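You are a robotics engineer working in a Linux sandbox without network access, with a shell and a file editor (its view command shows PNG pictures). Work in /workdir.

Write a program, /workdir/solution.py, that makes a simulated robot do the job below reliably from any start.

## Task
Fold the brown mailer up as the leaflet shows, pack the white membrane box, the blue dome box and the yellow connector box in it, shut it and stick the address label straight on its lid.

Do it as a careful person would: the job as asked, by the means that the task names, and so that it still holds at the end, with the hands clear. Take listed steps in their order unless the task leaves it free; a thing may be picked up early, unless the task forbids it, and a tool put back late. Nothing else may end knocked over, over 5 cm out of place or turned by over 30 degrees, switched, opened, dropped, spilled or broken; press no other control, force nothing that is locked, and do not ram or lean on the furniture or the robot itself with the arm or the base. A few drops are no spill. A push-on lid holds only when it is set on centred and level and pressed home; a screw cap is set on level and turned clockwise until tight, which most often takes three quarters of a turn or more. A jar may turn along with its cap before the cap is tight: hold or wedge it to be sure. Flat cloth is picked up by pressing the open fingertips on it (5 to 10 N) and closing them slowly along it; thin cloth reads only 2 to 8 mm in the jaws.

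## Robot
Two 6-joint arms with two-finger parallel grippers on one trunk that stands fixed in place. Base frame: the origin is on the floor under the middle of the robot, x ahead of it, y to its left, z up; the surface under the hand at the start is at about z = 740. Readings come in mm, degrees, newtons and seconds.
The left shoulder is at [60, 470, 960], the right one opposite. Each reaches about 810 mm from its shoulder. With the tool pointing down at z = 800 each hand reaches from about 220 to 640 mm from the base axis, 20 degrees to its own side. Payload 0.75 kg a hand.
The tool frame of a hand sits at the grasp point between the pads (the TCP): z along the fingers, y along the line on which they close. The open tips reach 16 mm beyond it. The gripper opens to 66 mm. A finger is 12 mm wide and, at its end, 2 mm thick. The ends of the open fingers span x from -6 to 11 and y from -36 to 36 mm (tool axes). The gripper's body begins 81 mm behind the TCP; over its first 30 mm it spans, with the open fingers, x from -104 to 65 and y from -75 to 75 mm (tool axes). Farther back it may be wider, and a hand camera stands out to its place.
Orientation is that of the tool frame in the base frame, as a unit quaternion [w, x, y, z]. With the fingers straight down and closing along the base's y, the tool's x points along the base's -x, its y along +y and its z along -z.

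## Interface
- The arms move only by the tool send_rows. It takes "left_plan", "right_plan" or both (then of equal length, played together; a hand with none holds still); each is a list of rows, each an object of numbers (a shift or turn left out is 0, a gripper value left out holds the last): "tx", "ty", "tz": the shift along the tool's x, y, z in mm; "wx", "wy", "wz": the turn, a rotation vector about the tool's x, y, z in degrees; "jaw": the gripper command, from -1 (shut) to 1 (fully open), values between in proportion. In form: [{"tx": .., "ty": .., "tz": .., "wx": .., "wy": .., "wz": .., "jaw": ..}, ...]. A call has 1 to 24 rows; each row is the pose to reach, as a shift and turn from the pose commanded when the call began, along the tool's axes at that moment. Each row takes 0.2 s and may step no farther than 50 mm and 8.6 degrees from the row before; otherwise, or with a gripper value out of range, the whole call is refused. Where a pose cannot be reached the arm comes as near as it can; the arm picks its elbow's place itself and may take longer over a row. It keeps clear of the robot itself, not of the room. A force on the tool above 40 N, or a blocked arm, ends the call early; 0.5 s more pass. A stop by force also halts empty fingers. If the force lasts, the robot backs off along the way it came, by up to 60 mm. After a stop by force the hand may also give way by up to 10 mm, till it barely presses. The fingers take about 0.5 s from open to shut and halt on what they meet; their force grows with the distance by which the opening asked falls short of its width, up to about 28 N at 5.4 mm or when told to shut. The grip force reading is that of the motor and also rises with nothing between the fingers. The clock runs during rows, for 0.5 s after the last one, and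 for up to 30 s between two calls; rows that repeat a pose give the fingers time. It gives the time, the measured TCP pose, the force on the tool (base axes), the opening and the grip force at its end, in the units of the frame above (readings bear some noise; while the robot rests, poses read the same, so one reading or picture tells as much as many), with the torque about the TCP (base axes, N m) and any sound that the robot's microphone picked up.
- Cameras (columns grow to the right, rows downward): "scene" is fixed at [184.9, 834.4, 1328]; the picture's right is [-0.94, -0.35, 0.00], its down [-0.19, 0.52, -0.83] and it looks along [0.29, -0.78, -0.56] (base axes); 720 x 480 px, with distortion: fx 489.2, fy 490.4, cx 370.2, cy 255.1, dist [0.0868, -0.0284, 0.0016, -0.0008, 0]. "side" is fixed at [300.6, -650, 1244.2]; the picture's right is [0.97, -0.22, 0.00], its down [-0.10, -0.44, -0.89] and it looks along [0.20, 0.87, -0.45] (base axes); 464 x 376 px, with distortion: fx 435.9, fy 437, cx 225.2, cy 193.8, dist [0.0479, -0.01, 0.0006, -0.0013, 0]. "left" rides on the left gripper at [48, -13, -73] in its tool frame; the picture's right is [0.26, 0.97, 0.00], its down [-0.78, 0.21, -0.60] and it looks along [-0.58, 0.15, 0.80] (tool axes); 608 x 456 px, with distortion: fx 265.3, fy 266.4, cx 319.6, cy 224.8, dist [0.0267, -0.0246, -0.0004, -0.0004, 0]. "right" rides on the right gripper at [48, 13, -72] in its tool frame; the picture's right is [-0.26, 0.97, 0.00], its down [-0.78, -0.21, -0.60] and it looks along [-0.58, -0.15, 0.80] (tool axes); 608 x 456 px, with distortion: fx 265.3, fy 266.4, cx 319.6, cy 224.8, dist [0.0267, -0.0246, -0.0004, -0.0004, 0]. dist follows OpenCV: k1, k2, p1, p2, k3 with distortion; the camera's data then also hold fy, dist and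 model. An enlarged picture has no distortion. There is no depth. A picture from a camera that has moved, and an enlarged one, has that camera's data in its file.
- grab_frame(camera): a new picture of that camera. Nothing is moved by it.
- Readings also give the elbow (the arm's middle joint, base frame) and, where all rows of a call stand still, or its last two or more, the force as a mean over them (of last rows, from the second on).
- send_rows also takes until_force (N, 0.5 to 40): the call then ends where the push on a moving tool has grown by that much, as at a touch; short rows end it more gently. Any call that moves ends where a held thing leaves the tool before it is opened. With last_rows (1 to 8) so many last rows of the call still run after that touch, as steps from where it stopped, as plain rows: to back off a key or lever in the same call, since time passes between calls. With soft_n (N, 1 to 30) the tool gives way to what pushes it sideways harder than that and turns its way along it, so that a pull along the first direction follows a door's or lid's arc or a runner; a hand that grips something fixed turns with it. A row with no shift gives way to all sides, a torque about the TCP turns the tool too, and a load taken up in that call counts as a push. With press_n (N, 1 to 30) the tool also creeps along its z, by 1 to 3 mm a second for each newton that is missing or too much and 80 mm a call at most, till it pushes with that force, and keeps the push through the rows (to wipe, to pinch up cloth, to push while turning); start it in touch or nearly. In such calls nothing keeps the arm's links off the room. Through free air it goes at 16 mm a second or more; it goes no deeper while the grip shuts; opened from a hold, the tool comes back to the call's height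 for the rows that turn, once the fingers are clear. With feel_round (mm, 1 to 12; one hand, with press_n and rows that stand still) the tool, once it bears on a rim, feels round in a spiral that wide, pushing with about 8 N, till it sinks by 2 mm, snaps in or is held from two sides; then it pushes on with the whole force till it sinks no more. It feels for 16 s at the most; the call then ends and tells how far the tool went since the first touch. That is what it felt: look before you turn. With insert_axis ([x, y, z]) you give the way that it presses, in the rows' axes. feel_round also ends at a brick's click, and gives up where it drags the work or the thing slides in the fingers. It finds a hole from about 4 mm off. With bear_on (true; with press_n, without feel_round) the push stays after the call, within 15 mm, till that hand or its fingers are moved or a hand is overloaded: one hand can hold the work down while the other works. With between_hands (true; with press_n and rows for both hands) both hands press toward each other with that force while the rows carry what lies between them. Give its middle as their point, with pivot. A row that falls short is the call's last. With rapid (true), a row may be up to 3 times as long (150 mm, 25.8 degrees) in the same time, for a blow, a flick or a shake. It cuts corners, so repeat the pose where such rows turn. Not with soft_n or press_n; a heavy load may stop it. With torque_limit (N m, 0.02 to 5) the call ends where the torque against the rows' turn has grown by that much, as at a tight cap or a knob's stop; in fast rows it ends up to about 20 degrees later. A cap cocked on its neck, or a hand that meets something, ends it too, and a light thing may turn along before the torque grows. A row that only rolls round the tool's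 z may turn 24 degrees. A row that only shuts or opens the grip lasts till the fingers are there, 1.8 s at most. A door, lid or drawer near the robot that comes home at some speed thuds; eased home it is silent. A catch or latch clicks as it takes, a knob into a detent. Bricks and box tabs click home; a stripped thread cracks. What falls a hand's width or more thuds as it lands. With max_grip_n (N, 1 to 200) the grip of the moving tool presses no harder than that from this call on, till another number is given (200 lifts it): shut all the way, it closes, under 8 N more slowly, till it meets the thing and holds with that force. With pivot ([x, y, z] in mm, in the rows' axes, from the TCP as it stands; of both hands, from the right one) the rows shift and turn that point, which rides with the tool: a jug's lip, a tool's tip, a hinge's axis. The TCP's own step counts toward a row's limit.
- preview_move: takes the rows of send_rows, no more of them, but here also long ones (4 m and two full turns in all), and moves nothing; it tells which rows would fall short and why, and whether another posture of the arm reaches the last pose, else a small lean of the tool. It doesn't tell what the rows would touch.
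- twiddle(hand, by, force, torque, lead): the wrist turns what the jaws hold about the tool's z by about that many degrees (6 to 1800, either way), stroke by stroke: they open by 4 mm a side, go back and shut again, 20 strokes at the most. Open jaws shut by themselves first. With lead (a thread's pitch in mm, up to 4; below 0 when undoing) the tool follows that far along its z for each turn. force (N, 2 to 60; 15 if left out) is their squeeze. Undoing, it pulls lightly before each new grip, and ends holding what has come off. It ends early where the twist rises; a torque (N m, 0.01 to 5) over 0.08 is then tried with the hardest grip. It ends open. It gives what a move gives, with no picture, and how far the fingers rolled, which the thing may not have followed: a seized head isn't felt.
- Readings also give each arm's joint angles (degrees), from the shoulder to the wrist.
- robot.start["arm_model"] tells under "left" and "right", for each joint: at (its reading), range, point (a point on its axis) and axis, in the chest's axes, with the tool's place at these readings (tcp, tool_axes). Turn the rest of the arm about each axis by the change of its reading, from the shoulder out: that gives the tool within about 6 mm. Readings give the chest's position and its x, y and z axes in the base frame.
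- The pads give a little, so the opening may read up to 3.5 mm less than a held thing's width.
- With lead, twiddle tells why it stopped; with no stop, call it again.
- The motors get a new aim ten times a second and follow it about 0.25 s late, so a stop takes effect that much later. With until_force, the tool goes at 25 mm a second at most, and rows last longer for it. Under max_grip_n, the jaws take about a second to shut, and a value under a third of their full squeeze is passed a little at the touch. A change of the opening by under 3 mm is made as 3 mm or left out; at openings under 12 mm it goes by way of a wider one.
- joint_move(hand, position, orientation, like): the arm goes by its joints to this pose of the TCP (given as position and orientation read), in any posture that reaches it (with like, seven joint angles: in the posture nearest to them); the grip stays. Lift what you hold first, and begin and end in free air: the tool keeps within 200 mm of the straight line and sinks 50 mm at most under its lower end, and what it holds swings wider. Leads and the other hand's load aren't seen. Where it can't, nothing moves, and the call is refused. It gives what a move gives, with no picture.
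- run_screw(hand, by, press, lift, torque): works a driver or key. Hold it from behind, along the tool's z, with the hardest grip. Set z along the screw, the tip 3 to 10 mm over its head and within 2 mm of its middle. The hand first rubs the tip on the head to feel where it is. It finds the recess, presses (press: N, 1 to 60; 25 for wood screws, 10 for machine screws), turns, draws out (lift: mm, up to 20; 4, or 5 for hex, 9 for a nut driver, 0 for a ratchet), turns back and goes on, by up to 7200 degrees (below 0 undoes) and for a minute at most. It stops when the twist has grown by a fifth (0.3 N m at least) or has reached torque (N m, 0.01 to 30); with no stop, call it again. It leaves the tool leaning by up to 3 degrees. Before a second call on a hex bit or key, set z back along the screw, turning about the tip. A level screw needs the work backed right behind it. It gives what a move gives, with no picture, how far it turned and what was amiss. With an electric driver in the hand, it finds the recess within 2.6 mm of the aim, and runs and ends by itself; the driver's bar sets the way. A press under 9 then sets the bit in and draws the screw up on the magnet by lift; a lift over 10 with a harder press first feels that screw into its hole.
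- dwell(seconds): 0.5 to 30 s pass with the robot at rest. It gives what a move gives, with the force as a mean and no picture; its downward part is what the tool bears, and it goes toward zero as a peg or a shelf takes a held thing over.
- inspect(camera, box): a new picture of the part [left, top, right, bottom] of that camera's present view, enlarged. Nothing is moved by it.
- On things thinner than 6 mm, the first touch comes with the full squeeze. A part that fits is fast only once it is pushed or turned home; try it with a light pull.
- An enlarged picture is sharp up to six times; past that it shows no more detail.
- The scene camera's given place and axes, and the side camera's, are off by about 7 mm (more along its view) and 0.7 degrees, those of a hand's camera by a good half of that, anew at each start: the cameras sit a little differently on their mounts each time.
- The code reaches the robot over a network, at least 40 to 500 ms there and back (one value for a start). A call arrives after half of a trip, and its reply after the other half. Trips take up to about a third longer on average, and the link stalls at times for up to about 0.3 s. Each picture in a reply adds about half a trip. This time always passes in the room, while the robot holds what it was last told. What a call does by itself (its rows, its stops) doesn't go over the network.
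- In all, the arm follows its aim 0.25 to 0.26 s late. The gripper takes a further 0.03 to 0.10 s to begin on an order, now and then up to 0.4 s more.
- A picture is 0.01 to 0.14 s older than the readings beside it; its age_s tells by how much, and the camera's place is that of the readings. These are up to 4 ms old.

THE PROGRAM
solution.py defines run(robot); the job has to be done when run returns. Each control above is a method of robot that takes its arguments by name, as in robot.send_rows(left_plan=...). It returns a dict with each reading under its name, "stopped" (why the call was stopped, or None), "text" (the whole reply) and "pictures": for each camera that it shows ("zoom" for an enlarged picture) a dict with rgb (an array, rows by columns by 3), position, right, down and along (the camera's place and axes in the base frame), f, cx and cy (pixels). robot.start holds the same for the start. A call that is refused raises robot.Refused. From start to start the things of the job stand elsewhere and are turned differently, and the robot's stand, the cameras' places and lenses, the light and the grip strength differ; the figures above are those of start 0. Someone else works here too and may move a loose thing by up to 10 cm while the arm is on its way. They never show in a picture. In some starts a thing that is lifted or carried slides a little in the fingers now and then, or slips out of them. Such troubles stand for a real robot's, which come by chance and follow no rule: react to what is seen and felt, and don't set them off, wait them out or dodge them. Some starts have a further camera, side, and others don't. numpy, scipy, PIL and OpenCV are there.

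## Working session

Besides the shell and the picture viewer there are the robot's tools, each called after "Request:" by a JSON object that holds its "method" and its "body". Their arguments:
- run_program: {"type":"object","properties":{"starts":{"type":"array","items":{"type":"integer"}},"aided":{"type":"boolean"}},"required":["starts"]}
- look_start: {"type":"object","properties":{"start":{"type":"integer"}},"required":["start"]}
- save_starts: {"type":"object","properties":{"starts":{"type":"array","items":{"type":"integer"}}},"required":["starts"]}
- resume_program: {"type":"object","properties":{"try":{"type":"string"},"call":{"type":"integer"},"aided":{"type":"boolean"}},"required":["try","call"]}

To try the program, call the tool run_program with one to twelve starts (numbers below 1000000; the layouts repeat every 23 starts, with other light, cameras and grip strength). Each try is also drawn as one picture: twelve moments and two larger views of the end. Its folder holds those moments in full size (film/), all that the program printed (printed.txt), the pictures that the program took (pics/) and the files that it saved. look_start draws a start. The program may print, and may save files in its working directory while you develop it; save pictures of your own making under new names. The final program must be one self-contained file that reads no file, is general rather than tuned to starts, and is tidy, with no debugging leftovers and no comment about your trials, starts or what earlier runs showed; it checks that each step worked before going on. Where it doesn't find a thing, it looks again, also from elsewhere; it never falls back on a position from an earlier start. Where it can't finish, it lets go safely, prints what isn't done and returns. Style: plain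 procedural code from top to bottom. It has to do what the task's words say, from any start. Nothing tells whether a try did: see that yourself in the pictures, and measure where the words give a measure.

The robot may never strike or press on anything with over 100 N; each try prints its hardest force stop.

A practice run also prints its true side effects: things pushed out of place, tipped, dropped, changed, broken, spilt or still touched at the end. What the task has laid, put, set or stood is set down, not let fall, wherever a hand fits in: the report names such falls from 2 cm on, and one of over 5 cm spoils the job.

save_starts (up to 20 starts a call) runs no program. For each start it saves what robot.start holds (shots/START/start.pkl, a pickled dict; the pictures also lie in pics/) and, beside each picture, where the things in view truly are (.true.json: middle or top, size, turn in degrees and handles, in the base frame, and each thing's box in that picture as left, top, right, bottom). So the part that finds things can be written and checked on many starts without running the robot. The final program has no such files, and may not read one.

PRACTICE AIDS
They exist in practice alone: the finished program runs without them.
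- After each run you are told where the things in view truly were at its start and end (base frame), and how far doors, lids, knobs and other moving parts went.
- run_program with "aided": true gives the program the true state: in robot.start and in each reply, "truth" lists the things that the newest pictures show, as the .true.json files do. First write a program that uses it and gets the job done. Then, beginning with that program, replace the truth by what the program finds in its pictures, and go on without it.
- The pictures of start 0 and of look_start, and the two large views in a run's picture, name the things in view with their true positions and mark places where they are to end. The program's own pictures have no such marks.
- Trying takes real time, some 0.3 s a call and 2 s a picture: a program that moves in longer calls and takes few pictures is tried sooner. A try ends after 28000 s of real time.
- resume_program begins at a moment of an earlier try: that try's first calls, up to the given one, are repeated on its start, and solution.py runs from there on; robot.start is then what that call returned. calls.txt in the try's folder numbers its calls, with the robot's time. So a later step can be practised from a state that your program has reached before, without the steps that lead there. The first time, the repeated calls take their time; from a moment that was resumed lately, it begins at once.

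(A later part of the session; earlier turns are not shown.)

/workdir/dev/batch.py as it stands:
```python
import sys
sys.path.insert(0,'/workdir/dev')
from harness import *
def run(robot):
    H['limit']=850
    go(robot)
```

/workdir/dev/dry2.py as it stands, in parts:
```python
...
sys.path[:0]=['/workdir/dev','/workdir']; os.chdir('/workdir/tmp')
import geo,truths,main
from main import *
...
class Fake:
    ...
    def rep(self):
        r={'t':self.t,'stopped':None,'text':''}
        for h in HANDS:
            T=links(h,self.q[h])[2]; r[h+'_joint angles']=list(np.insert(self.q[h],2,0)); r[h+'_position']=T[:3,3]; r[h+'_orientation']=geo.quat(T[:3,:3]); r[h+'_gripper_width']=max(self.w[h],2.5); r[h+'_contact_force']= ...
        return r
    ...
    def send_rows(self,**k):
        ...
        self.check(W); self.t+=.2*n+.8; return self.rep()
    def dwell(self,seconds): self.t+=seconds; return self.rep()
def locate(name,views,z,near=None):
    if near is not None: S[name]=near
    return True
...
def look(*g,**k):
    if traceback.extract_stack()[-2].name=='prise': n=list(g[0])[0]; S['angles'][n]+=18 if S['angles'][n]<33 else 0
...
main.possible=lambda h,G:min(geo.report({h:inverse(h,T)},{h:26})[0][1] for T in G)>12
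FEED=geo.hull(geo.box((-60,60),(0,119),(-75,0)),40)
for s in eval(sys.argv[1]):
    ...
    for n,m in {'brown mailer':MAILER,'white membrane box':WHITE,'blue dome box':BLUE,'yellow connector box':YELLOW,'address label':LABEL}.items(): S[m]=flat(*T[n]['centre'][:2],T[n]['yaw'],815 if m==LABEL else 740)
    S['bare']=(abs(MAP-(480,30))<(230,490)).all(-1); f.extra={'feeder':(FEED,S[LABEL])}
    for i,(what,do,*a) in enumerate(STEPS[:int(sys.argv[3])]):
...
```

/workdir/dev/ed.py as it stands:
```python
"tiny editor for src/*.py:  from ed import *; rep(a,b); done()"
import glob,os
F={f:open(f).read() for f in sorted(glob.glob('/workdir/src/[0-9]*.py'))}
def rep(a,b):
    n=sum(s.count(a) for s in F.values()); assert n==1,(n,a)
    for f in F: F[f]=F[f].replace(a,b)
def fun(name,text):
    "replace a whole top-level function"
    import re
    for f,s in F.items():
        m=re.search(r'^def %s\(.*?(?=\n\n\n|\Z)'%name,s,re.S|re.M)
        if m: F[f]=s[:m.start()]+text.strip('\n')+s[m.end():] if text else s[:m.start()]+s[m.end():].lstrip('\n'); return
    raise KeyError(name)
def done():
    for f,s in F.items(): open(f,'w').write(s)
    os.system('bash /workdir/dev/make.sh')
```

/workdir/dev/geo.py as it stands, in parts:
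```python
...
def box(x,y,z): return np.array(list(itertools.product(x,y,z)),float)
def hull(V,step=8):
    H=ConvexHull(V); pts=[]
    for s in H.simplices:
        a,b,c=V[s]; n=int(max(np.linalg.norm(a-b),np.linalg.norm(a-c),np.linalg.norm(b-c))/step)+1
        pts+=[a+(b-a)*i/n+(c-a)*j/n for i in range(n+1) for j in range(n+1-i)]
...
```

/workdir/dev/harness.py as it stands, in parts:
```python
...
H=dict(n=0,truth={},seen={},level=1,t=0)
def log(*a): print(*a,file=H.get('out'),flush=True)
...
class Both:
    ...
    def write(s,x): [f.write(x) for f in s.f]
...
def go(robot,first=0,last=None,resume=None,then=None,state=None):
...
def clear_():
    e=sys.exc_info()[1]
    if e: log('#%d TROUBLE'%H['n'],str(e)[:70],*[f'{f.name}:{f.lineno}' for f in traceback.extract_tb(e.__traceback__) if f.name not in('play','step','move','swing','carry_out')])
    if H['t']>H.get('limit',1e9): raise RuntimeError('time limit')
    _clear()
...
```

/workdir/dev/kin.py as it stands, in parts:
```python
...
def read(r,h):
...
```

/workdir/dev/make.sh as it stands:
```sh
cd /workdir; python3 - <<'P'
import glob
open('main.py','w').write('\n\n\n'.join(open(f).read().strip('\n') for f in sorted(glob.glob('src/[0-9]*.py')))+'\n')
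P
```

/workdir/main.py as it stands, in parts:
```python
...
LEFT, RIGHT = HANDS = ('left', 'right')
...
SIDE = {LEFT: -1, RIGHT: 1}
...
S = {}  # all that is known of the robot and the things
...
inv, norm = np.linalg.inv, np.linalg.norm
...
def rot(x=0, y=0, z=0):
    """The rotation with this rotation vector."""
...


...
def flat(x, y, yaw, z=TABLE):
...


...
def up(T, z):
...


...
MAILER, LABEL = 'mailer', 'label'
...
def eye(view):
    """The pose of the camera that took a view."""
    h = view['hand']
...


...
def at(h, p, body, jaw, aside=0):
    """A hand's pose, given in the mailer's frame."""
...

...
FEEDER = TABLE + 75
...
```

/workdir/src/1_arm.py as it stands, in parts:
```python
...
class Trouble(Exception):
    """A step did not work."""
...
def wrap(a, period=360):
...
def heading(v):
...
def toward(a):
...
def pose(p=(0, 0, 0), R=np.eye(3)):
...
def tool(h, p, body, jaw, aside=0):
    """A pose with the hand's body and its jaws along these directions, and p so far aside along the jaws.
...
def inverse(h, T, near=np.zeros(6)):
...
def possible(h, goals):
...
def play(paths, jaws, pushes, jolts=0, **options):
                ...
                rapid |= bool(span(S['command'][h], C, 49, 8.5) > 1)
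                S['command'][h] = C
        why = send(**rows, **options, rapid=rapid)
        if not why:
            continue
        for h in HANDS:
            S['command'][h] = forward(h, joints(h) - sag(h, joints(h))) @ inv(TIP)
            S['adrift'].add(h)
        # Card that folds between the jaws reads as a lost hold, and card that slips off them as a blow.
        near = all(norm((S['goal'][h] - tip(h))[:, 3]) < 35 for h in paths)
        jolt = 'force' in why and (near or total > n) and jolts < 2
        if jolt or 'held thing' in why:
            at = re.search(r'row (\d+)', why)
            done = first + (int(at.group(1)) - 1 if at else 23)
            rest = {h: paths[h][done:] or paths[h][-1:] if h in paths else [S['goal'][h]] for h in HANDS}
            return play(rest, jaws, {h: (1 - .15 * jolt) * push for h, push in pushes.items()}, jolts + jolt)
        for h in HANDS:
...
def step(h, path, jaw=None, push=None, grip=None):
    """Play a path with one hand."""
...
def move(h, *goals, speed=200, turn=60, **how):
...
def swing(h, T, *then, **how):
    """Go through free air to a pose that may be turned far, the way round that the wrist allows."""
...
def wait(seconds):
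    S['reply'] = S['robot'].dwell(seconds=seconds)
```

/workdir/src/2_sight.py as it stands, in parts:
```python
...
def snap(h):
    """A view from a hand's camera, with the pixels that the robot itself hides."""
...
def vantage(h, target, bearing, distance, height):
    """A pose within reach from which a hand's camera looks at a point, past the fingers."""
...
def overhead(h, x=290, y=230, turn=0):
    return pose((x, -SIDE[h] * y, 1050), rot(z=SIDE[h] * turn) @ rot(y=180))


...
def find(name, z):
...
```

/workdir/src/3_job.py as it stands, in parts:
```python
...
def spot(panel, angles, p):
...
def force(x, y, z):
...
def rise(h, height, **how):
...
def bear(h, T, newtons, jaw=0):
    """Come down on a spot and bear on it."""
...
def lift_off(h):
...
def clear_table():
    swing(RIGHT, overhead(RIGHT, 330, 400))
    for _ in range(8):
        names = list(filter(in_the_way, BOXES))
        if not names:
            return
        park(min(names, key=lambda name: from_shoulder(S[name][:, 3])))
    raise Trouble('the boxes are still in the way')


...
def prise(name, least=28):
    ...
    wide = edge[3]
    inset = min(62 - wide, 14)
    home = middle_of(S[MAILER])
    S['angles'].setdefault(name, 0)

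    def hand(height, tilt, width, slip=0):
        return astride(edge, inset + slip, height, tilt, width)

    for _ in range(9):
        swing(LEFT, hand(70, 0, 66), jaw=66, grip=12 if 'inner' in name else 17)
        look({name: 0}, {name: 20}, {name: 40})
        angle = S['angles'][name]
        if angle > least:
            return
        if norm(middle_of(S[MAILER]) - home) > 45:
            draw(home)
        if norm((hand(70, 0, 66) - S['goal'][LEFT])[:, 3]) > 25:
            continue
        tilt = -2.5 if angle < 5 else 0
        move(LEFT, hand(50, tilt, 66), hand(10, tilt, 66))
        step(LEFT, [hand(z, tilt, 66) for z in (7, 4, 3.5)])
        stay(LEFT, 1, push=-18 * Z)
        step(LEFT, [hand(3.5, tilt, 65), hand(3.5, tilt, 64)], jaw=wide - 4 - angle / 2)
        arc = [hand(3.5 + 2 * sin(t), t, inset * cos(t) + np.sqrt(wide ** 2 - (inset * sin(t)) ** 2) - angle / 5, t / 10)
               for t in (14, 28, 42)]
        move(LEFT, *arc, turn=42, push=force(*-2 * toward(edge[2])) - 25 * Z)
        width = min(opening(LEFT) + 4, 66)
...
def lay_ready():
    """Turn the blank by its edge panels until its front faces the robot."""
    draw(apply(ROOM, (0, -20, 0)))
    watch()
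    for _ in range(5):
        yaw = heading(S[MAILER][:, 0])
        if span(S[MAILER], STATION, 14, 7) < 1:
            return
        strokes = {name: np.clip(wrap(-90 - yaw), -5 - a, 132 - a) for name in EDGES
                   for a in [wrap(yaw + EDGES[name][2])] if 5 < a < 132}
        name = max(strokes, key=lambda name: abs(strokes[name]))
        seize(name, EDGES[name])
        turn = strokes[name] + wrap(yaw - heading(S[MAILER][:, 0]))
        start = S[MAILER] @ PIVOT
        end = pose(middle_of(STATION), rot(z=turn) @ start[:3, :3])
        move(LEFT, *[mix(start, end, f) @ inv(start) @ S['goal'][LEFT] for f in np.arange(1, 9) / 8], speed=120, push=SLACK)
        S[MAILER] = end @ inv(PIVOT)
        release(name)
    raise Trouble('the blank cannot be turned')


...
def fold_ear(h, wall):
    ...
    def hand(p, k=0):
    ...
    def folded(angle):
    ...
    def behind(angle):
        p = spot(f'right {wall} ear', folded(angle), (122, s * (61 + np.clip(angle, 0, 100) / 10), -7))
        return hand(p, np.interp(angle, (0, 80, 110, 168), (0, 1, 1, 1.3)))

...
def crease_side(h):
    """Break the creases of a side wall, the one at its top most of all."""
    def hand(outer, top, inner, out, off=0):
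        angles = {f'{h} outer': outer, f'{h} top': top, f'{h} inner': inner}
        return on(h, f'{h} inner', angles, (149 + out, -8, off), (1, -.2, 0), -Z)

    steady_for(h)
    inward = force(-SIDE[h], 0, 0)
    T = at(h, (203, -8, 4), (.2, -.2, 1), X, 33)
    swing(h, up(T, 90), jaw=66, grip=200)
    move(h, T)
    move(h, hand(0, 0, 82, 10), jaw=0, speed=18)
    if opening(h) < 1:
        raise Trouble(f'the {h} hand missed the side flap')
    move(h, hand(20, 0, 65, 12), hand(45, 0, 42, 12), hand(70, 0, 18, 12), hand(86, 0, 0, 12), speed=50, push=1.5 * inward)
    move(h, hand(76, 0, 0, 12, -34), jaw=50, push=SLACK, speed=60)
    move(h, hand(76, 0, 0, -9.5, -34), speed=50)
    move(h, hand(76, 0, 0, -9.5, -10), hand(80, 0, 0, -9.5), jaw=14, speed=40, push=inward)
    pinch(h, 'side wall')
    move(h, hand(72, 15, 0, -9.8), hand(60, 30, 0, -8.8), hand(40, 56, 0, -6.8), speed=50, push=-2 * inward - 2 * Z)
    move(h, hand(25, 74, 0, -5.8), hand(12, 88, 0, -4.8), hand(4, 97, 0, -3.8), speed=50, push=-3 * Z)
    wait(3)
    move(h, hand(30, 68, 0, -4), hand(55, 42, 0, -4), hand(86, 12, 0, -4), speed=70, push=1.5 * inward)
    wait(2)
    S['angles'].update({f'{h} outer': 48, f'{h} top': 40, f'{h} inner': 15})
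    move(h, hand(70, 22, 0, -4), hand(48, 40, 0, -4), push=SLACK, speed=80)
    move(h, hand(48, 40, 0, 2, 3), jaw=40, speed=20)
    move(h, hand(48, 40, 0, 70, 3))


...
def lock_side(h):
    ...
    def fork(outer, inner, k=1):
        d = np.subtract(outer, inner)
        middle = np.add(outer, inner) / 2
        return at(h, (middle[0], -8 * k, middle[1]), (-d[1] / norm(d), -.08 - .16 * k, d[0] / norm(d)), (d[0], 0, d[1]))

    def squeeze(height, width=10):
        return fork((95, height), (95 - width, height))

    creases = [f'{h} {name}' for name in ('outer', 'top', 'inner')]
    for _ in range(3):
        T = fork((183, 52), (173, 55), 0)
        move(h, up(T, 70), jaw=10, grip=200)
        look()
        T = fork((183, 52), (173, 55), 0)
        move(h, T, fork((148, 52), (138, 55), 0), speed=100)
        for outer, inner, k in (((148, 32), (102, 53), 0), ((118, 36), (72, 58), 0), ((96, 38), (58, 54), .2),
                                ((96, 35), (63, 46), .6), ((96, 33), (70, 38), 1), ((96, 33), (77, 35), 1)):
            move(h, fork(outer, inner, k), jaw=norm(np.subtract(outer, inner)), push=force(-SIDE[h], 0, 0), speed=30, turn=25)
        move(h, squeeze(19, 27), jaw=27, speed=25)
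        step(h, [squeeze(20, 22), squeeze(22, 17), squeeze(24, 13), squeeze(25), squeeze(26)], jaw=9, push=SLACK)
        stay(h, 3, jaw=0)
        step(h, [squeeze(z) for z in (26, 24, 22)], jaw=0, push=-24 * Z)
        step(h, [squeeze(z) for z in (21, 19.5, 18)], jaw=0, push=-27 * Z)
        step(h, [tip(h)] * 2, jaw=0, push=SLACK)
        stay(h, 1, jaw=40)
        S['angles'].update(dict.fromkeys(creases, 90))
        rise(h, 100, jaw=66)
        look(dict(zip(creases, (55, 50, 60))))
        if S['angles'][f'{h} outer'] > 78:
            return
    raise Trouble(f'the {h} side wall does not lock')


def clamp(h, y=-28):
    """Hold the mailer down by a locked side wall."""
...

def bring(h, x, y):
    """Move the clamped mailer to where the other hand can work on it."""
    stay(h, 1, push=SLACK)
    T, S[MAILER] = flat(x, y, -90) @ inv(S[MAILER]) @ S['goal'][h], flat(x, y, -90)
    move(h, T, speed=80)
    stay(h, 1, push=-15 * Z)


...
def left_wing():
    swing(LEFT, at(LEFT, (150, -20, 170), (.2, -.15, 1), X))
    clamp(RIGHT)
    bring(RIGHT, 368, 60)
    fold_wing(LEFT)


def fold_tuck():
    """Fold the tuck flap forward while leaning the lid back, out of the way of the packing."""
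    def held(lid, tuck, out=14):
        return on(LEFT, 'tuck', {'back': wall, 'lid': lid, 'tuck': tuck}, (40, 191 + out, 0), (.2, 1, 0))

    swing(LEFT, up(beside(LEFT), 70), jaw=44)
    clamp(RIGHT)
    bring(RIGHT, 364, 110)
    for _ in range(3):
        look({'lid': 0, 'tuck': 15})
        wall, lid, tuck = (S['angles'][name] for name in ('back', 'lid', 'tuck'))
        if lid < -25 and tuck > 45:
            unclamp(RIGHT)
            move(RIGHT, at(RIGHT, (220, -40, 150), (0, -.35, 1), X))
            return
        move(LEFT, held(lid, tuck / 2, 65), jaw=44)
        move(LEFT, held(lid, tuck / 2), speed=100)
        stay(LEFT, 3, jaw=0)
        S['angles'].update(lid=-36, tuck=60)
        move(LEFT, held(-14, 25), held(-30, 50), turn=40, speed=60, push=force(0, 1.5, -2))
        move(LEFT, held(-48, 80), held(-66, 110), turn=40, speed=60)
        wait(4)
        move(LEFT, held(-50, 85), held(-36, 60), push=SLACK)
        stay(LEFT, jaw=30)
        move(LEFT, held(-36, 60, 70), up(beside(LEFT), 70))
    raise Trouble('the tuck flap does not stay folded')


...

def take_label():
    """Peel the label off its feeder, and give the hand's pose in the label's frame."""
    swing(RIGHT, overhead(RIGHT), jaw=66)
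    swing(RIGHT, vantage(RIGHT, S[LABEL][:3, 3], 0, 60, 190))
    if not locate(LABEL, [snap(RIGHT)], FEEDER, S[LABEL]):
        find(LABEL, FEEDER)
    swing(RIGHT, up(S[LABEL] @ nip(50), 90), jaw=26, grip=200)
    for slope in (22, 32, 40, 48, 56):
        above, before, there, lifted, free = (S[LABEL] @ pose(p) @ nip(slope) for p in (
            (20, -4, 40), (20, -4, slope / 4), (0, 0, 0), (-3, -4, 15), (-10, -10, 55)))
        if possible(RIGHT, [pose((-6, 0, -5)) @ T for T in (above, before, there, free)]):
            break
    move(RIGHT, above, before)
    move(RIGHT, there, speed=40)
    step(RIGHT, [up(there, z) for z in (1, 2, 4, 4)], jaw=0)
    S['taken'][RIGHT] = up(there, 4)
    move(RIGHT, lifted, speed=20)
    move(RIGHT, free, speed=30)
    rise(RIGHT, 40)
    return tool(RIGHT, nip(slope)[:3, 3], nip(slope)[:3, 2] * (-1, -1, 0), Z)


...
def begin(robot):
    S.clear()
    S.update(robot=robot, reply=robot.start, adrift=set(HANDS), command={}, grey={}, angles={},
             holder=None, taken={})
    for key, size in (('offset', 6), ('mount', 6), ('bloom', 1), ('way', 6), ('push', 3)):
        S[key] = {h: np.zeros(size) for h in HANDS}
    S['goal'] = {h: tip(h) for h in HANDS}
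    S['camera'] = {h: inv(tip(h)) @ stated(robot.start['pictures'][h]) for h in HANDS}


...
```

```bash
cd /workdir && cat > tmp/e2.py <<'E'
from ed import *
fun('send','''
def note(reply):
    """Keep the newest readings, and count the clicks that are heard."""
    S['reply'] = reply
    S['clicks'] += 'click' in str(reply.get('heard'))
    return reply


def send(**arguments):
    """Send rows, and tell why they were not played out, if so."""
    try:
        reply = note(S['robot'].send_rows(**arguments))
    except S['robot'].Refused as refusal:
        return str(refusal)
    return reply['stopped'] or next((f'{key}: {reply[key]}' for key in reply if 'out of reach' in key), None)
''')
rep("""    S['reply'] = S['robot'].dwell(seconds=seconds)""","""    note(S['robot'].dwell(seconds=seconds))""")
rep("""        # Card that folds between""","""        if max(map(float, re.findall(r'short by ([\\d.]+) mm', why)), default=99) <= 10:
            continue
        # Card that folds between""")
rep("holder=None, taken={})\n    for key","holder=None, taken={}, clicks=0)\n    for key")
# side lock
rep("""    creases = [f'{h} {name}' for name in ('outer', 'top', 'inner')]
""","""    creases, clicks = [f'{h} {name}' for name in ('outer', 'top', 'inner')], S['clicks']
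""")
rep("""        if S['angles'][f'{h} outer'] > 78:
            return
""","""        upright = S['angles'][f'{h} outer'] > 78
        if upright and S['clicks'] == clicks:  # the tab rests on the rim of its slot
            bear(h, at(h, (86, -8, 54), (0, -.3, 1), -Y), 28)
            wait(1)
            lift_off(h)
        if upright and S['clicks'] > clicks:
            return
""")
rep("""        T = fork((183, 52), (173, 55), 0)
        move(h, up(T, 70), jaw=10, grip=200)
        look()
        T = fork((183, 52), (173, 55), 0)
        move(h, T, fork((148, 52), (138, 55), 0), speed=100)
""","""        swing(h, fork((183, 122), (173, 125), 0), jaw=10, grip=200)
        look()
        move(h, fork((183, 52), (173, 55), 0), fork((148, 52), (138, 55), 0), speed=100)
""")
rep("""    inward = force(-SIDE[h], 0, 0)
""","""    inward, deep = force(-SIDE[h], 0, 0), -10.5 - SIDE[h]
""")
rep("""    move(h, hand(76, 0, 0, -9.5, -34), speed=50)
    move(h, hand(76, 0, 0, -9.5, -10), hand(80, 0, 0, -9.5), jaw=14""","""    move(h, hand(76, 0, 0, deep, -34), speed=50)
    move(h, hand(76, 0, 0, deep, -10), hand(80, 0, 0, deep), jaw=14""")
# ears
rep("""        p = spot(f'right {wall} ear', folded(angle), (122, s * (61 + np.clip(angle, 0, 100) / 10), -7))
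""","""        p = spot(f'right {wall} ear', folded(angle), (122, s * 70, -7))
        p += np.interp(angle, (-40, 20), (1, 0)) * np.array((3, 13 * s, 0))
""")
rep("bring(RIGHT, 364, 110)","bring(RIGHT, 367, 110)")
rep("""    clamp(RIGHT)
    look()
    lid =""","""    clamp(RIGHT)
    bring(RIGHT, 367, 110)
    look()
    lid =""")
rep("np.clip(wrap(-90 - yaw), -5 - a, 132 - a)","np.clip(wrap(-48 - yaw) - 42, -5 - a, 132 - a)")
rep("""    for _ in range(9):
        swing(LEFT, hand(70""","""    for attempt in range(9):
        swing(LEFT, hand(70""")
rep("tilt = -2.5 if angle < 5 else 0","tilt = attempt % 3 - 2.5 if angle < 5 else 0")
rep("""    return pose((x, -SIDE[h] * y, 1050), rot""","""    return pose((x, max(-SIDE[h] * y, -310), 1050), rot""")
rep("overhead(RIGHT, 330, 400)","overhead(RIGHT, 330, 310)")
fun('nip','''
def nip(slope, skew):
    """The right hand's pose on the free corner of a label."""
    return pose((27, -13.5, .3), rot(y=-slope)) @ tool(RIGHT, np.zeros(3), toward(skew), Z)
''')
fun('take_label','''
def reach_for_label():
    """Bring the right hand over the label at a slant that its wrist allows; give the way to peel it, and the skew."""
    slants = [(24, -15), (34, -15), (45, -15), (56, -15), (56, 8)]  # ever farther from the robot's trunk
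    if S[LABEL][0, 3] > 380 and heading(S[LABEL][:, 0]) > -108:
        slants = [(48, -30), (56, -15)] + slants  # clear of the shelf beside the table
    for slope, skew in slants:
        start = 20 * toward(1.6 * skew)
        way = [S[LABEL] @ pose(p) @ nip(slope, skew)
               for p in (start + 40 * Z, start + slope / 4 * Z, (0, 0, 0), (-3, -4, 15), (-10, -10, 55))]
        if min(inverse(RIGHT, T)[4] for T in way) > 13:
            swing(RIGHT, up(way[0], 70), jaw=26, grip=200)
            if possible(RIGHT, [pose((-6, 0, -5)) @ T for T in way]):
                return way, skew
    raise Trouble('the label is out of reach')


def take_label():
    """Peel the label off its feeder, and give the hand's pose in the label's frame."""
    swing(RIGHT, overhead(RIGHT), jaw=66)
    swing(RIGHT, vantage(RIGHT, S[LABEL][:3, 3], 0, 60, 190))
    if not locate(LABEL, [snap(RIGHT)], FEEDER, S[LABEL]):
        find(LABEL, FEEDER)
    (above, before, there, lifted, free), skew = reach_for_label()
    move(RIGHT, above, before)
    move(RIGHT, there, speed=40)
    step(RIGHT, [up(there, z) for z in (1, 2, 4, 4)], jaw=0)
    S['taken'][RIGHT] = up(there, 4)
    move(RIGHT, lifted, speed=20)
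    move(RIGHT, free, speed=30)
    rise(RIGHT, 40)
    return nip(0, skew)
''')
done()
E
dev/py /workdir/tmp/e2.py
python3 - <<'E'
s=open('/workdir/dev/dry2.py').read()
s=s.replace("import geo,truths,main","import geo,truths,main,stands")
s=s.replace("f.extra={'feeder':(FEED,S[LABEL])}","f.extra={'feeder':(FEED,S[LABEL]),'shelf':(geo.hull(geo.box((stands.FRONT[s%23]+248,900),(-900,stands.EDGE[s%23]-26),(0,1500)),600),np.eye(4))}")
s=s.replace("def dwell(self,seconds): self.t+=seconds; return self.rep()","def dwell(self,seconds): self.t+=seconds; return {**self.rep(),'heard':'click'}")
open('/workdir/dev/dry2.py','w').write(s)
E
time python3 dev/dry2.py "[8]" 3 30 | cut -c1-200
```

```text
8 | back_wall:1118>send:228 | right rail-right wing -10
8 | front_wall:1151>send:228 | left rail-left wing -2
8 | fold_ear:1208>send:228 | right rail-feeder -5
8 | fold_ear:1210>send:228 | right d405-feeder -0
8 | fold_ear:1211>send:228 | right d405-tuck 4
8 | crease_side:1253>send:228 | right cam-right wing 5
8 | crease_side:1255>send:228 | right cam-tuck 7
8 | fold_ear:1208>send:228 | left cam-left wing 7
8 | fold_ear:1211>send:228 | left rail-left inner 2
8 | crease_side:1243>send:228 | left d405-platform 21
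8 | crease_side:1253>send:228 | left cam-left wing 5
8 | crease_side:1255>send:228 | left cam-left wing 7
8 | lock_side:1296>send:228 | left cam-left wing 7
8 | lock_side:1302>send:228 | left rail-left inner 1
8 | bear:786>send:228 | left rail-tuck 2
8 | bear:787>send:228 | left rail-tuck 3
8 | bear:788>send:228 | left rail-tuck 4
8 | lift_off:792>send:228 | left rail-tuck 2
8 | let_go:1138>send:228 | hands d405-cam -4
8 | right_side:1353>send:228 | hands d405-cam -2
8 | lock_side:1296>send:228 | right cam-right wing 7
8 | lock_side:1302>send:228 | right rail-right inner -2
8 | bear:786>send:228 | right rail-tuck 2
8 | bear:787>send:228 | right rail-tuck 3
8 | bear:788>send:228 | right rail-tuck 4
8 | lift_off:792>send:228 | right rail-tuck 2
8 | clamp:1324>send:228 | right d405-platform 21
8 | pinch:812>send:228 | right d405-platform 21
8 | pack:1456>send:228 | left rail-tuck 8
8 | pack:1458>send:228 | left rail-tuck 7
8 | lay_label:1587>send:228 | right joint-[ 63 29 106 -169 25 -111.] 12
8 | lay_label:1588>send:228 | right joint-[ 63 29 106 -169 25 -111.] 12
8 | lay_label:1590>send:228 | right joint-[ 63 38 106 -172 33 -108.] 7
8 | lay_label:1595>send:228 | right joint-[ 63 38 104 -168 29 -113.] 14
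8 | lay_label:1596>send:228 | right joint-[ 63 43 104 -170 34 -111.] 9
8 | bear:786>send:228 | right joint-[ 63 43 104 -170 34 -111.] 9
8 | bear:787>send:228 | right joint-[ 63 43 104 -170 34 -111.] 9
8 | bear:788>send:228 | right joint-[ 63 43 104 -170 34 -111.] 9
8 | lay_label:1600>send:228 | right joint-[ 63 43 104 -170 34 -111.] 9
8 | lay_label:1601>send:228 | right joint-[ 63 40 111 -171 37 -110.] 9
8 | lay_label:1602>send:228 | right joint-[ 63 35 117 -170 38 -110.] 9
8 | lift_off:792>send:228 | right joint-[ 64 25 127 -169 39 -110.] 12
8 | lift_off:793>send:228 | right joint-[ 64 25 127 -169 39 -110.] 12
8 | check_lid:1516>send:228 | right joint-[ 64 25 127 -169 39 -110.] 12
8 time 697
real	0m10.018s
user	0m10.173s
sys	0m0.044s
```

```bash
cd /workdir && cat > tmp/e2.py <<'E'
from ed import *
rep("at(h, (86, -8, 54), (0, -.3, 1), -Y)","at(h, (86, -8, 54), (0, -.4, 1), Y)")
done()
E
dev/py /workdir/tmp/e2.py; python3 dev/dry2.py "[8]" 9 12 | cut -c1-200
cat > tmp/q.py <<'E'
from main import *
np.set_printoptions(suppress=True,precision=0)
for yaw in (-96,-90,-80,-75):
  for sk in (8,-15,-23,-30):
    M=flat(367,110,yaw)
    print(yaw,sk,*[inverse(RIGHT,M @ pose((22 - 38, 0, 51 + z), rot(y=-sl)) @ pose((38, 0, 0)) @ nip(0,sk)) for sl,z in ((24,85),(28,-15))])
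E
dev/py /workdir/tmp/q.py
```

```text
8 | lock_side:1296>send:228 | left cam-left wing 7
8 | lock_side:1302>send:228 | left rail-left inner 1
8 | bear:786>send:228 | left joint-[ 59 27 103 -29 45 180.] -10
8 | bear:787>send:228 | left joint-[ 59 28 103 -30 44 181.] -12
8 | bear:788>send:228 | left joint-[ 59 28 103 -30 44 181.] -12
8 | lift_off:792>send:228 | left joint-[ 59 27 103 -29 45 180.] -10
8 | lift_off:793>send:228 | left joint-[ 59 21 100 -26 54 174.] 2
8 | let_go:1136>send:228 | left joint-[ 59 21 100 -26 54 174.] 2
8 | let_go:1137>send:228 | left joint-[ 59 21 100 -26 54 174.] 2
8 | let_go:1138>send:228 | left joint-[ 59 21 100 -26 54 174.] 2
8 | right_side:1353>send:228 | left joint-[ 59 21 100 -26 54 174.] 2
8 | lock_side:1296>send:228 | right cam-right wing 7
8 | lock_side:1302>send:228 | right rail-right inner -2
8 time 483
-96 8 [ 48.  34.  93.  97.  40. -28.] [ 49.  46.  91. 103.  39. -37.]
-96 -15 [ 58.  29. 105. 156.  22. -78.] [ 59.  41. 102. 164.  27. -87.]
-96 -23 [  63.   29.  106. -172.   23. -106.] [  63.   42.  103. -171.   29. -107.]
-96 -30 [  66.   30.  105. -149.   27. -125.] [  66.   43.  102. -153.   33. -122.]
-90 8 [ 46.  37.  88.  89.  47. -23.] [ 47.  48.  86.  93.  44. -32.]
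-90 -15 [ 55.  30. 103. 136.  25. -63.] [ 56.  42. 100. 146.  29. -75.]
-90 -23 [ 59.  29. 105. 165.  23. -89.] [ 60.  42. 103. 171.  29. -96.]
-90 -30 [  63.   29.  106. -169.   25. -111.] [  63.   42.  103. -169.   32. -112.]
-80 8 [ 43.  43.  77.  79.  58. -18.] [ 44.  53.  75.  80.  54. -24.]
-80 -15 [ 50.  32.  98. 111.  33. -46.] [ 51.  44.  96. 120.  34. -59.]
-80 -23 [ 53.  31. 102. 132.  28. -64.] [ 54.  43. 100. 143.  31. -78.]
-80 -30 [ 57.  30. 105. 155.  26. -84.] [ 57.  43. 102. 163.  31. -94.]
-75 8 [ 42.  46.  70.  75.  64. -16.] [ 43.  56.  68.  75.  60. -21.]
-75 -15 [ 48.  34.  94. 102.  38. -40.] [ 49.  46.  92. 110.  37. -53.]
-75 -23 [ 51.  32.  99. 119.  31. -55.] [ 52.  44.  97. 130.  33. -70.]
-75 -30 [ 54.  31. 103. 140.  28. -73.] [ 55.  43. 100. 150.  32. -86.]
```

```bash
cd /workdir && cat > tmp/e2.py <<'E'
from ed import *
rep("""at(h, (86, -8, 54), (0, -.4, 1), Y), 28)
            wait(1)
            lift_off(h)
""","""at(h, (86, -8, 54), (0, -.4, 1), -Y), 28)
            wait(1)
            lift_off(h)
            move(h, at(h, (170, -20, 130), (0, -.4, 1), -Y))
""")
rep("def bring(h, x, y):","def bring(h, x, y, yaw=-90):")
rep("flat(x, y, -90) @ inv(S[MAILER]) @ S['goal'][h], flat(x, y, -90)","flat(x, y, yaw) @ inv(S[MAILER]) @ S['goal'][h], flat(x, y, yaw)")
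rep("""    bring(RIGHT, 367, 110)
    look()""","""    bring(RIGHT, 364, 100, -79)
    look()""")
done()
E
dev/py /workdir/tmp/e2.py; python3 dev/dry2.py "[8]" 9 30 | cut -c1-200; python3 dev/dry2.py "[s for s in range(23) if s!=8]" 18 30 | cut -c1-200
```

```text
8 | lock_side:1296>send:228 | left cam-left wing 7
8 | lock_side:1302>send:228 | left rail-left inner 1
8 | lock_side:1296>send:228 | right cam-right wing 7
8 | lock_side:1302>send:228 | right rail-right inner -2
8 | clamp:1325>send:228 | right d405-platform 21
8 | pinch:812>send:228 | right d405-platform 21
8 | pack:1457>send:228 | left rail-tuck 8
8 | pack:1459>send:228 | left rail-tuck 7
8 time 698
0 time 670
1 time 700
2 time 692
3 time 674
4 time 699
5 time 690
6 time 710
7 | take_label:1568>send:228 | right rail-platform 22
7 | take_label:1569>send:228 | right rail-platform 18
7 | take_label:1570>send:228 | right rail-platform 21
7 time 704
9 time 718
10 time 702
11 | reach_for_label:1555>send:228 | right wrist-shelf -5
11 time 689
12 time 699
13 | reach_for_label:1555>send:228 | right joint-[ 39 -14 145 -139 2 -159.] -6
13 | take_label:1568>send:228 | right joint-[ 39 9 150 -177 29 -120.] -4
13 | take_label:1569>send:228 | right joint-[ 38 14 146 -178 30 -120.] -7
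13 | take_label:1570>send:228 | right joint-[ 38 13 146 -178 29 -120.] -7
13 | take_label:1572>send:228 | right joint-[ 39 11 146 -177 28 -120.] -4
13 | take_label:1573>send:228 | right joint-[ 40 8 146 -175 25 -122.] -0
13 | take_label:1574>send:228 | right joint-[ 42 -7 143 -147 6 -149.] 3
13 time 676
14 time 687
15 | bear:786>send:228 | hands rail-rail 7
15 | bear:787>send:228 | hands rail-rail 6
15 | bear:788>send:228 | hands rail-rail 6
15 | lay_label:1601>send:228 | hands rail-rail 6
15 time 707
16 time 705
17 time 717
18 time 699
19 time 696
20 time 714
21 time 702
22 time 696
```

```bash
cd /workdir && cat > tmp/e2.py <<'E'
from ed import *
rep("""               for p in (start + 40 * Z, start + slope / 4 * Z, (0, 0, 0), (-3, -4, 15), (-10, -10, 55))]
        if min(inverse(RIGHT, T)[4] for T in way) > 13:
            swing(RIGHT, up(way[0], 70), jaw=26, grip=200)
""","""               for p in (start + 70 * Z, start + slope / 4 * Z, (0, 0, 0), (-3, -4, 15), (-10, -10, 55))]
        if all(abs(q[3]) < 160 and q[4] > 12 for q in [inverse(RIGHT, T) for T in way]):
            swing(RIGHT, overhead(RIGHT), jaw=26, grip=200)
            swing(RIGHT, up(way[0], 20))
""")
done()
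E
dev/py /workdir/tmp/e2.py; python3 - <<'E'
s=open('/workdir/dev/dry2.py').read()
s=s.replace("FEED=geo","_r=main.reach_for_label\ndef rfl():\n    w,k=_r(); print('slant',round(np.degrees(np.arccos(abs(w[2][2,1])))),k,end=' '); return w,k\nmain.reach_for_label=rfl\nFEED=geo")
open('/workdir/dev/dry2.py','w').write(s)
E
python3 dev/dry2.py "range(23)" 18 30 | cut -c1-200
```

```text
slant 48 -30 0 time 672
slant 48 -30 1 time 702
slant 48 -30 2 time 694
slant 48 -30 3 time 676
slant 24 -15 4 time 701
slant 48 -30 5 time 691
slant 48 -30 6 time 712
slant 56 -15 7 | take_label:1569>send:228 | right rail-platform 22
7 | take_label:1570>send:228 | right rail-platform 18
7 | take_label:1571>send:228 | right rail-platform 21
7 time 714
slant 48 -30 8 time 699
slant 24 -15 9 time 720
slant 24 -15 10 time 704
slant 34 -15 11 | take_label:1575>send:228 | right joint-[ 24 19 112 137 11 -62.] 11
11 time 691
slant 24 -15 12 time 700
slant 56 -15 13 | take_label:1574>send:228 | right joint-[ 32 7 137 83 12 -30.] 14
13 time 673
slant 48 -30 14 time 688
slant 56 8 15 | bear:786>send:228 | hands rail-rail 7
15 | bear:787>send:228 | hands rail-rail 6
15 | bear:788>send:228 | hands rail-rail 6
15 | lay_label:1602>send:228 | hands rail-rail 6
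15 time 702
slant 24 -15 16 time 707
slant 56 8 17 time 718
slant 48 -30 18 time 701
slant 48 -30 19 time 698
slant 24 -15 20 time 716
slant 34 -15 21 time 706
slant 48 -30 22 time 699
```

```bash
cd /workdir && python3 - <<'E'
s=open('/workdir/dev/harness.py').read()
s=s.replace("if H['t']>H.get('limit',1e9)","if e and H['t']>H.get('limit',1e9)")
open('/workdir/dev/harness.py','w').write(s)
E
sed -i 's/850/1100/' dev/batch.py
cat > solution.py <<'E'
import sys
sys.path.insert(0,'/workdir/dev')
from harness import *
def run(robot):
    H['limit']=1100
    weak={LEFT:0,RIGHT:0}; k=int(robot.start['left_position'][0]*10)%4
    if k<2: weak[HANDS[k]]=2
    _step=main.step
    def step_(h,path,**k):
        if sys._getframe(1).f_code.co_name=='lock_side' and k['push'][2]<-20 and weak[h]:
            weak[h]-=1; k['push']=-4*Z; path=[path[0]]*2; log('WEAK',h)
        _step(h,path,**k)
    main.step=step_
    go(robot)
E
```

```text
(no output)
```

Request:
{"method": "run_program", "body": {"starts": [24,25,26,27,30,32,33,34,36,40,54,61], "aided": true}}

```text
start 24: the program ran to its end; ended at 852 s after 684 calls; force stops 0; side effects: none; picture: runs/111_start24/film.png
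truly, at the start (base frame, mm): brown mailer middle [379.0, -66.0, 741.0], turned -96.0 degrees; white membrane box middle [553.0, 194.0, 748.0], turned 166.0 degrees; brown mailer inside top [383.0, -67.0, 743.0], turned -96.0 degrees; blue dome box middle [330.0, 232.0, 748.0], turned 34.0 degrees; yellow connector box middle [567.0, 102.0, 748.0], turned -63.0 degrees; address label middle [534.0, -313.0, 815.0], turned -93.0 degrees; brown mailer left inner wall middle [398.0, 105.0, 741.0], turned to 0.0 degrees (shut 90.0, open 0.0); brown mailer left wall top middle [395.0, 79.0, 741.0], turned to 0.0 degrees (shut 90.0, open 0.0); brown mailer left outer wall middle [392.0, 51.0, 741.0], turned to -0.0 degrees (shut 90.0, open 0.0); brown mailer left front ear middle [320.0, 51.0, 741.0], turned to -0.0 degrees (shut 90.0, open 0.0); brown mailer left back ear middle [462.0, 36.0, 741.0], turned to 0.0 degrees (shut 90.0, open 0.0); brown mailer right front ear middle [296.0, -169.0, 741.0], turned to -0.0 degrees (shut 90.0, open 0.0); brown mailer right outer wall middle [366.0, -184.0, 741.0], turned to -0.0 degrees (shut 90.0, open 0.0); brown mailer right wall top middle [363.0, -211.0, 741.0], turned to 0.0 degrees (shut 90.0, open 0.0); brown mailer left lid wing middle [534.0, 17.0, 741.0], turned to 0.0 degrees (shut 90.0, open 0.0); brown mailer right inner wall middle [360.0, -238.0, 741.0], turned to 0.0 degrees (shut 90.0, open 0.0)
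truly, at the end (base frame, mm): brown mailer middle [365.0, 100.0, 741.0], turned -80.0 degrees; white membrane box middle [367.0, 102.0, 767.0], turned 100.0 degrees; brown mailer inside top [369.0, 101.0, 743.0], turned -80.0 degrees; blue dome box middle [363.0, 129.0, 751.0], turned -170.0 degrees; yellow connector box middle [374.0, 78.0, 751.0], turned -170.0 degrees; address label middle [368.0, 80.0, 790.0], turned -79.0 degrees; brown mailer left wall top middle [348.0, 189.0, 791.0], turned to 85.1 degrees (shut 90.0, open 0.0); brown mailer left outer wall middle [348.0, 192.0, 766.0], turned to 89.4 degrees (shut 90.0, open 0.0); brown mailer left lid wing middle [351.0, 180.0, 771.0], turned to 91.4 degrees (shut 90.0, open 0.0); brown mailer left inner wall middle [349.0, 185.0, 767.0], turned to 94.0 degrees (shut 90.0, open 0.0); brown mailer left back ear middle [375.0, 194.0, 764.0], turned to 89.4 degrees (shut 90.0, open 0.0); brown mailer left front ear middle [321.0, 184.0, 765.0], turned to 89.4 degrees (shut 90.0, open 0.0); brown mailer lid middle [365.0, 100.0, 788.0], turned to 91.5 degrees (shut 90.0, open 0.0); brown mailer back wall middle [412.0, 109.0, 766.0], turned to 91.3 degrees (shut 90.0, open 0.0); brown mailer front wall middle [317.0, 91.0, 766.0], turned to 89.3 degrees (shut 90.0, open 0.0); brown mailer tuck flap middle [320.0, 92.0, 765.0], turned to 87.9 degrees (shut 90.0, open 0.0)
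truly, parts that move: brown mailer left inner wall turns from 90 (shut) to 0 (open) degrees: 0 at the start, 0 to 109.9 on the way, 94 at the end; brown mailer left wall top turns from 90 (shut) to 0 (open) degrees: 0 at the start, -2.8 to 97 on the way, 85.1 at the end; brown mailer left outer wall turns from 90 (shut) to 0 (open) degrees: -0 at the start, -0.2 to 90.5 on the way, 89.4 at the end; brown mailer left front ear turns from 90 (shut) to 0 (open) degrees: -0 at the start, -0 to 153.7 on the way, 89.4 at the end; brown mailer left back ear turns from 90 (shut) to 0 (open) degrees: 0 at the start, -34 to 162.3 on the way, 89.4 at the end; brown mailer right front ear turns from 90 (shut) to 0 (open) degrees: -0 at the start, -0 to 151.1 on the way, 89.4 at the end; brown mailer right outer wall turns from 90 (shut) to 0 (open) degrees: -0 at the start, -5.9 to 90.5 on the way, 89.4 at the end; brown mailer right wall top turns from 90 (shut) to 0 (open) degrees: 0 at the start, -5.4 to 96.6 on the way, 84.3 at the end

start 25: the program ran to its end; ended at 959 s after 706 calls; force stops 1, the hardest at 40 N; side effects: none; picture: runs/111_start25/film.png
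truly, at the start (base frame, mm): brown mailer middle [341.0, -102.0, 741.0], turned -82.0 degrees; white membrane box middle [430.0, 299.0, 748.0], turned 58.0 degrees; brown mailer inside top [345.0, -102.0, 743.0], turned -82.0 degrees; blue dome box middle [376.0, 180.0, 748.0], turned -138.0 degrees; yellow connector box middle [440.0, 86.0, 748.0], turned 51.0 degrees; address label middle [448.0, -313.0, 815.0], turned -84.0 degrees; brown mailer back wall middle [413.0, -92.0, 741.0], turned to -0.0 degrees (shut 90.0, open 0.0); brown mailer right back ear middle [427.0, -202.0, 741.0], turned to 0.0 degrees (shut 90.0, open 0.0); brown mailer right outer wall middle [357.0, -219.0, 741.0], turned to -0.0 degrees (shut 90.0, open 0.0); brown mailer lid middle [484.0, -82.0, 741.0], turned to -0.0 degrees (shut 90.0, open 0.0); brown mailer right wall top middle [361.0, -247.0, 741.0], turned to 0.0 degrees (shut 90.0, open 0.0); brown mailer right lid wing middle [498.0, -181.0, 741.0], turned to 0.0 degrees (shut 90.0, open 0.0); brown mailer front wall middle [269.0, -112.0, 741.0], turned to 0.0 degrees (shut 90.0, open 0.0); brown mailer left inner wall middle [317.0, 69.0, 741.0], turned to 0.0 degrees (shut 90.0, open 0.0); brown mailer right front ear middle [285.0, -221.0, 741.0], turned to -0.0 degrees (shut 90.0, open 0.0); brown mailer right inner wall middle [364.0, -273.0, 741.0], turned to 0.0 degrees (shut 90.0, open 0.0)
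truly, at the end (base frame, mm): brown mailer middle [368.0, 103.0, 741.0], turned -79.0 degrees; white membrane box middle [371.0, 105.0, 767.0], turned 101.0 degrees; brown mailer inside top [372.0, 104.0, 743.0], turned -79.0 degrees; blue dome box middle [365.0, 128.0, 751.0], turned 10.0 degrees; yellow connector box middle [374.0, 79.0, 751.0], turned 10.0 degrees; address label middle [374.0, 80.0, 790.0], turned -79.0 degrees; brown mailer left wall top middle [351.0, 192.0, 791.0], turned to 82.5 degrees (shut 90.0, open 0.0); brown mailer left outer wall middle [351.0, 195.0, 766.0], turned to 89.5 degrees (shut 90.0, open 0.0); brown mailer left lid wing middle [354.0, 183.0, 771.0], turned to 91.5 degrees (shut 90.0, open 0.0); brown mailer left inner wall middle [352.0, 188.0, 768.0], turned to 96.5 degrees (shut 90.0, open 0.0); brown mailer left back ear middle [378.0, 197.0, 764.0], turned to 89.4 degrees (shut 90.0, open 0.0); brown mailer left front ear middle [324.0, 186.0, 765.0], turned to 89.4 degrees (shut 90.0, open 0.0); label feeder middle [508.0, -306.0, 777.0], turned -84.0 degrees; brown mailer lid middle [369.0, 103.0, 788.0], turned to 91.5 degrees (shut 90.0, open 0.0); brown mailer back wall middle [415.0, 112.0, 766.0], turned to 91.3 degrees (shut 90.0, open 0.0); brown mailer front wall middle [320.0, 94.0, 766.0], turned to 89.2 degrees (shut 90.0, open 0.0)
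truly, parts that move: brown mailer back wall turns from 90 (shut) to 0 (open) degrees: -0 at the start, -0.1 to 159.3 on the way, 91.3 at the end; brown mailer right back ear turns from 90 (shut) to 0 (open) degrees: 0 at the start, -68.1 to 162.1 on the way, 89.4 at the end; brown mailer right outer wall turns from 90 (shut) to 0 (open) degrees: -0 at the start, -0.2 to 90.5 on the way, 89.4 at the end; brown mailer lid turns from 90 (shut) to 0 (open) degrees: -0 at the start, -60.9 to 91.5 on the way, 91.5 at the end; brown mailer right wall top turns from 90 (shut) to 0 (open) degrees: 0 at the start, -3.1 to 93.8 on the way, 84.9 at the end; brown mailer right lid wing turns from 90 (shut) to 0 (open) degrees: 0 at the start, 0 to 172 on the way, 91.9 at the end; brown mailer front wall turns from 90 (shut) to 0 (open) degrees: 0 at the start, 0 to 90.1 on the way, 89.2 at the end; brown mailer left inner wall turns from 90 (shut) to 0 (open) degrees: 0 at the start, -0.2 to 111.7 on the way, 96.5 at the end

start 26: the program ran to its end; ended at 848 s after 686 calls; force stops 1, the hardest at 40 N; side effects: none; picture: runs/111_start26/film.png
truly, at the start (base frame, mm): brown mailer middle [324.0, 47.0, 741.0], turned -99.0 degrees; white membrane box middle [503.0, 283.0, 748.0], turned 157.0 degrees; brown mailer inside top [328.0, 47.0, 743.0], turned -99.0 degrees; blue dome box middle [519.0, 430.0, 748.0], turned -121.0 degrees; yellow connector box middle [434.0, 376.0, 748.0], turned -102.0 degrees; address label middle [513.0, -253.0, 815.0], turned -101.0 degrees; brown mailer right back ear middle [377.0, -73.0, 741.0], turned to 0.0 degrees (shut 90.0, open 0.0); brown mailer back wall middle [397.0, 36.0, 741.0], turned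 to -0.0 degrees (shut 90.0, open 0.0); brown mailer right outer wall middle [305.0, -69.0, 741.0], turned to -0.0 degrees (shut 90.0, open 0.0); brown mailer right wall top middle [301.0, -97.0, 741.0], turned to 0.0 degrees (shut 90.0, open 0.0); brown mailer left inner wall middle [352.0, 218.0, 741.0], turned to 0.0 degrees (shut 90.0, open 0.0); brown mailer right lid wing middle [452.0, -74.0, 741.0], turned to 0.0 degrees (shut 90.0, open 0.0); brown mailer right inner wall middle [297.0, -123.0, 741.0], turned to 0.0 degrees (shut 90.0, open 0.0); brown mailer lid middle [467.0, 24.0, 741.0], turned to -0.0 degrees (shut 90.0, open 0.0); brown mailer right front ear middle [236.0, -50.0, 741.0], turned to -0.0 degrees (shut 90.0, open 0.0); brown mailer front wall middle [253.0, 59.0, 741.0], turned to 0.0 degrees (shut 90.0, open 0.0)
truly, at the end (base frame, mm): brown mailer middle [370.0, 95.0, 741.0], turned -77.0 degrees; white membrane box middle [372.0, 97.0, 767.0], turned 102.0 degrees; brown mailer inside top [374.0, 96.0, 743.0], turned -77.0 degrees; blue dome box middle [368.0, 121.0, 751.0], turned -167.0 degrees; yellow connector box middle [379.0, 72.0, 751.0], turned -168.0 degrees; address label middle [373.0, 73.0, 790.0], turned -79.0 degrees; brown mailer left wall top middle [350.0, 183.0, 791.0], turned to 84.3 degrees (shut 90.0, open 0.0); brown mailer left outer wall middle [349.0, 186.0, 766.0], turned to 89.4 degrees (shut 90.0, open 0.0); brown mailer left lid wing middle [353.0, 174.0, 771.0], turned to 91.7 degrees (shut 90.0, open 0.0); brown mailer left inner wall middle [351.0, 179.0, 767.0], turned to 94.8 degrees (shut 90.0, open 0.0); brown mailer left back ear middle [377.0, 189.0, 764.0], turned to 89.4 degrees (shut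 90.0, open 0.0); brown mailer left front ear middle [323.0, 176.0, 765.0], turned to 89.4 degrees (shut 90.0, open 0.0); brown mailer lid middle [371.0, 95.0, 788.0], turned to 91.5 degrees (shut 90.0, open 0.0); brown mailer back wall middle [417.0, 105.0, 766.0], turned to 91.2 degrees (shut 90.0, open 0.0); label feeder middle [573.0, -264.0, 777.0], turned -101.0 degrees; brown mailer front wall middle [323.0, 84.0, 766.0], turned to 89.3 degrees (shut 90.0, open 0.0)
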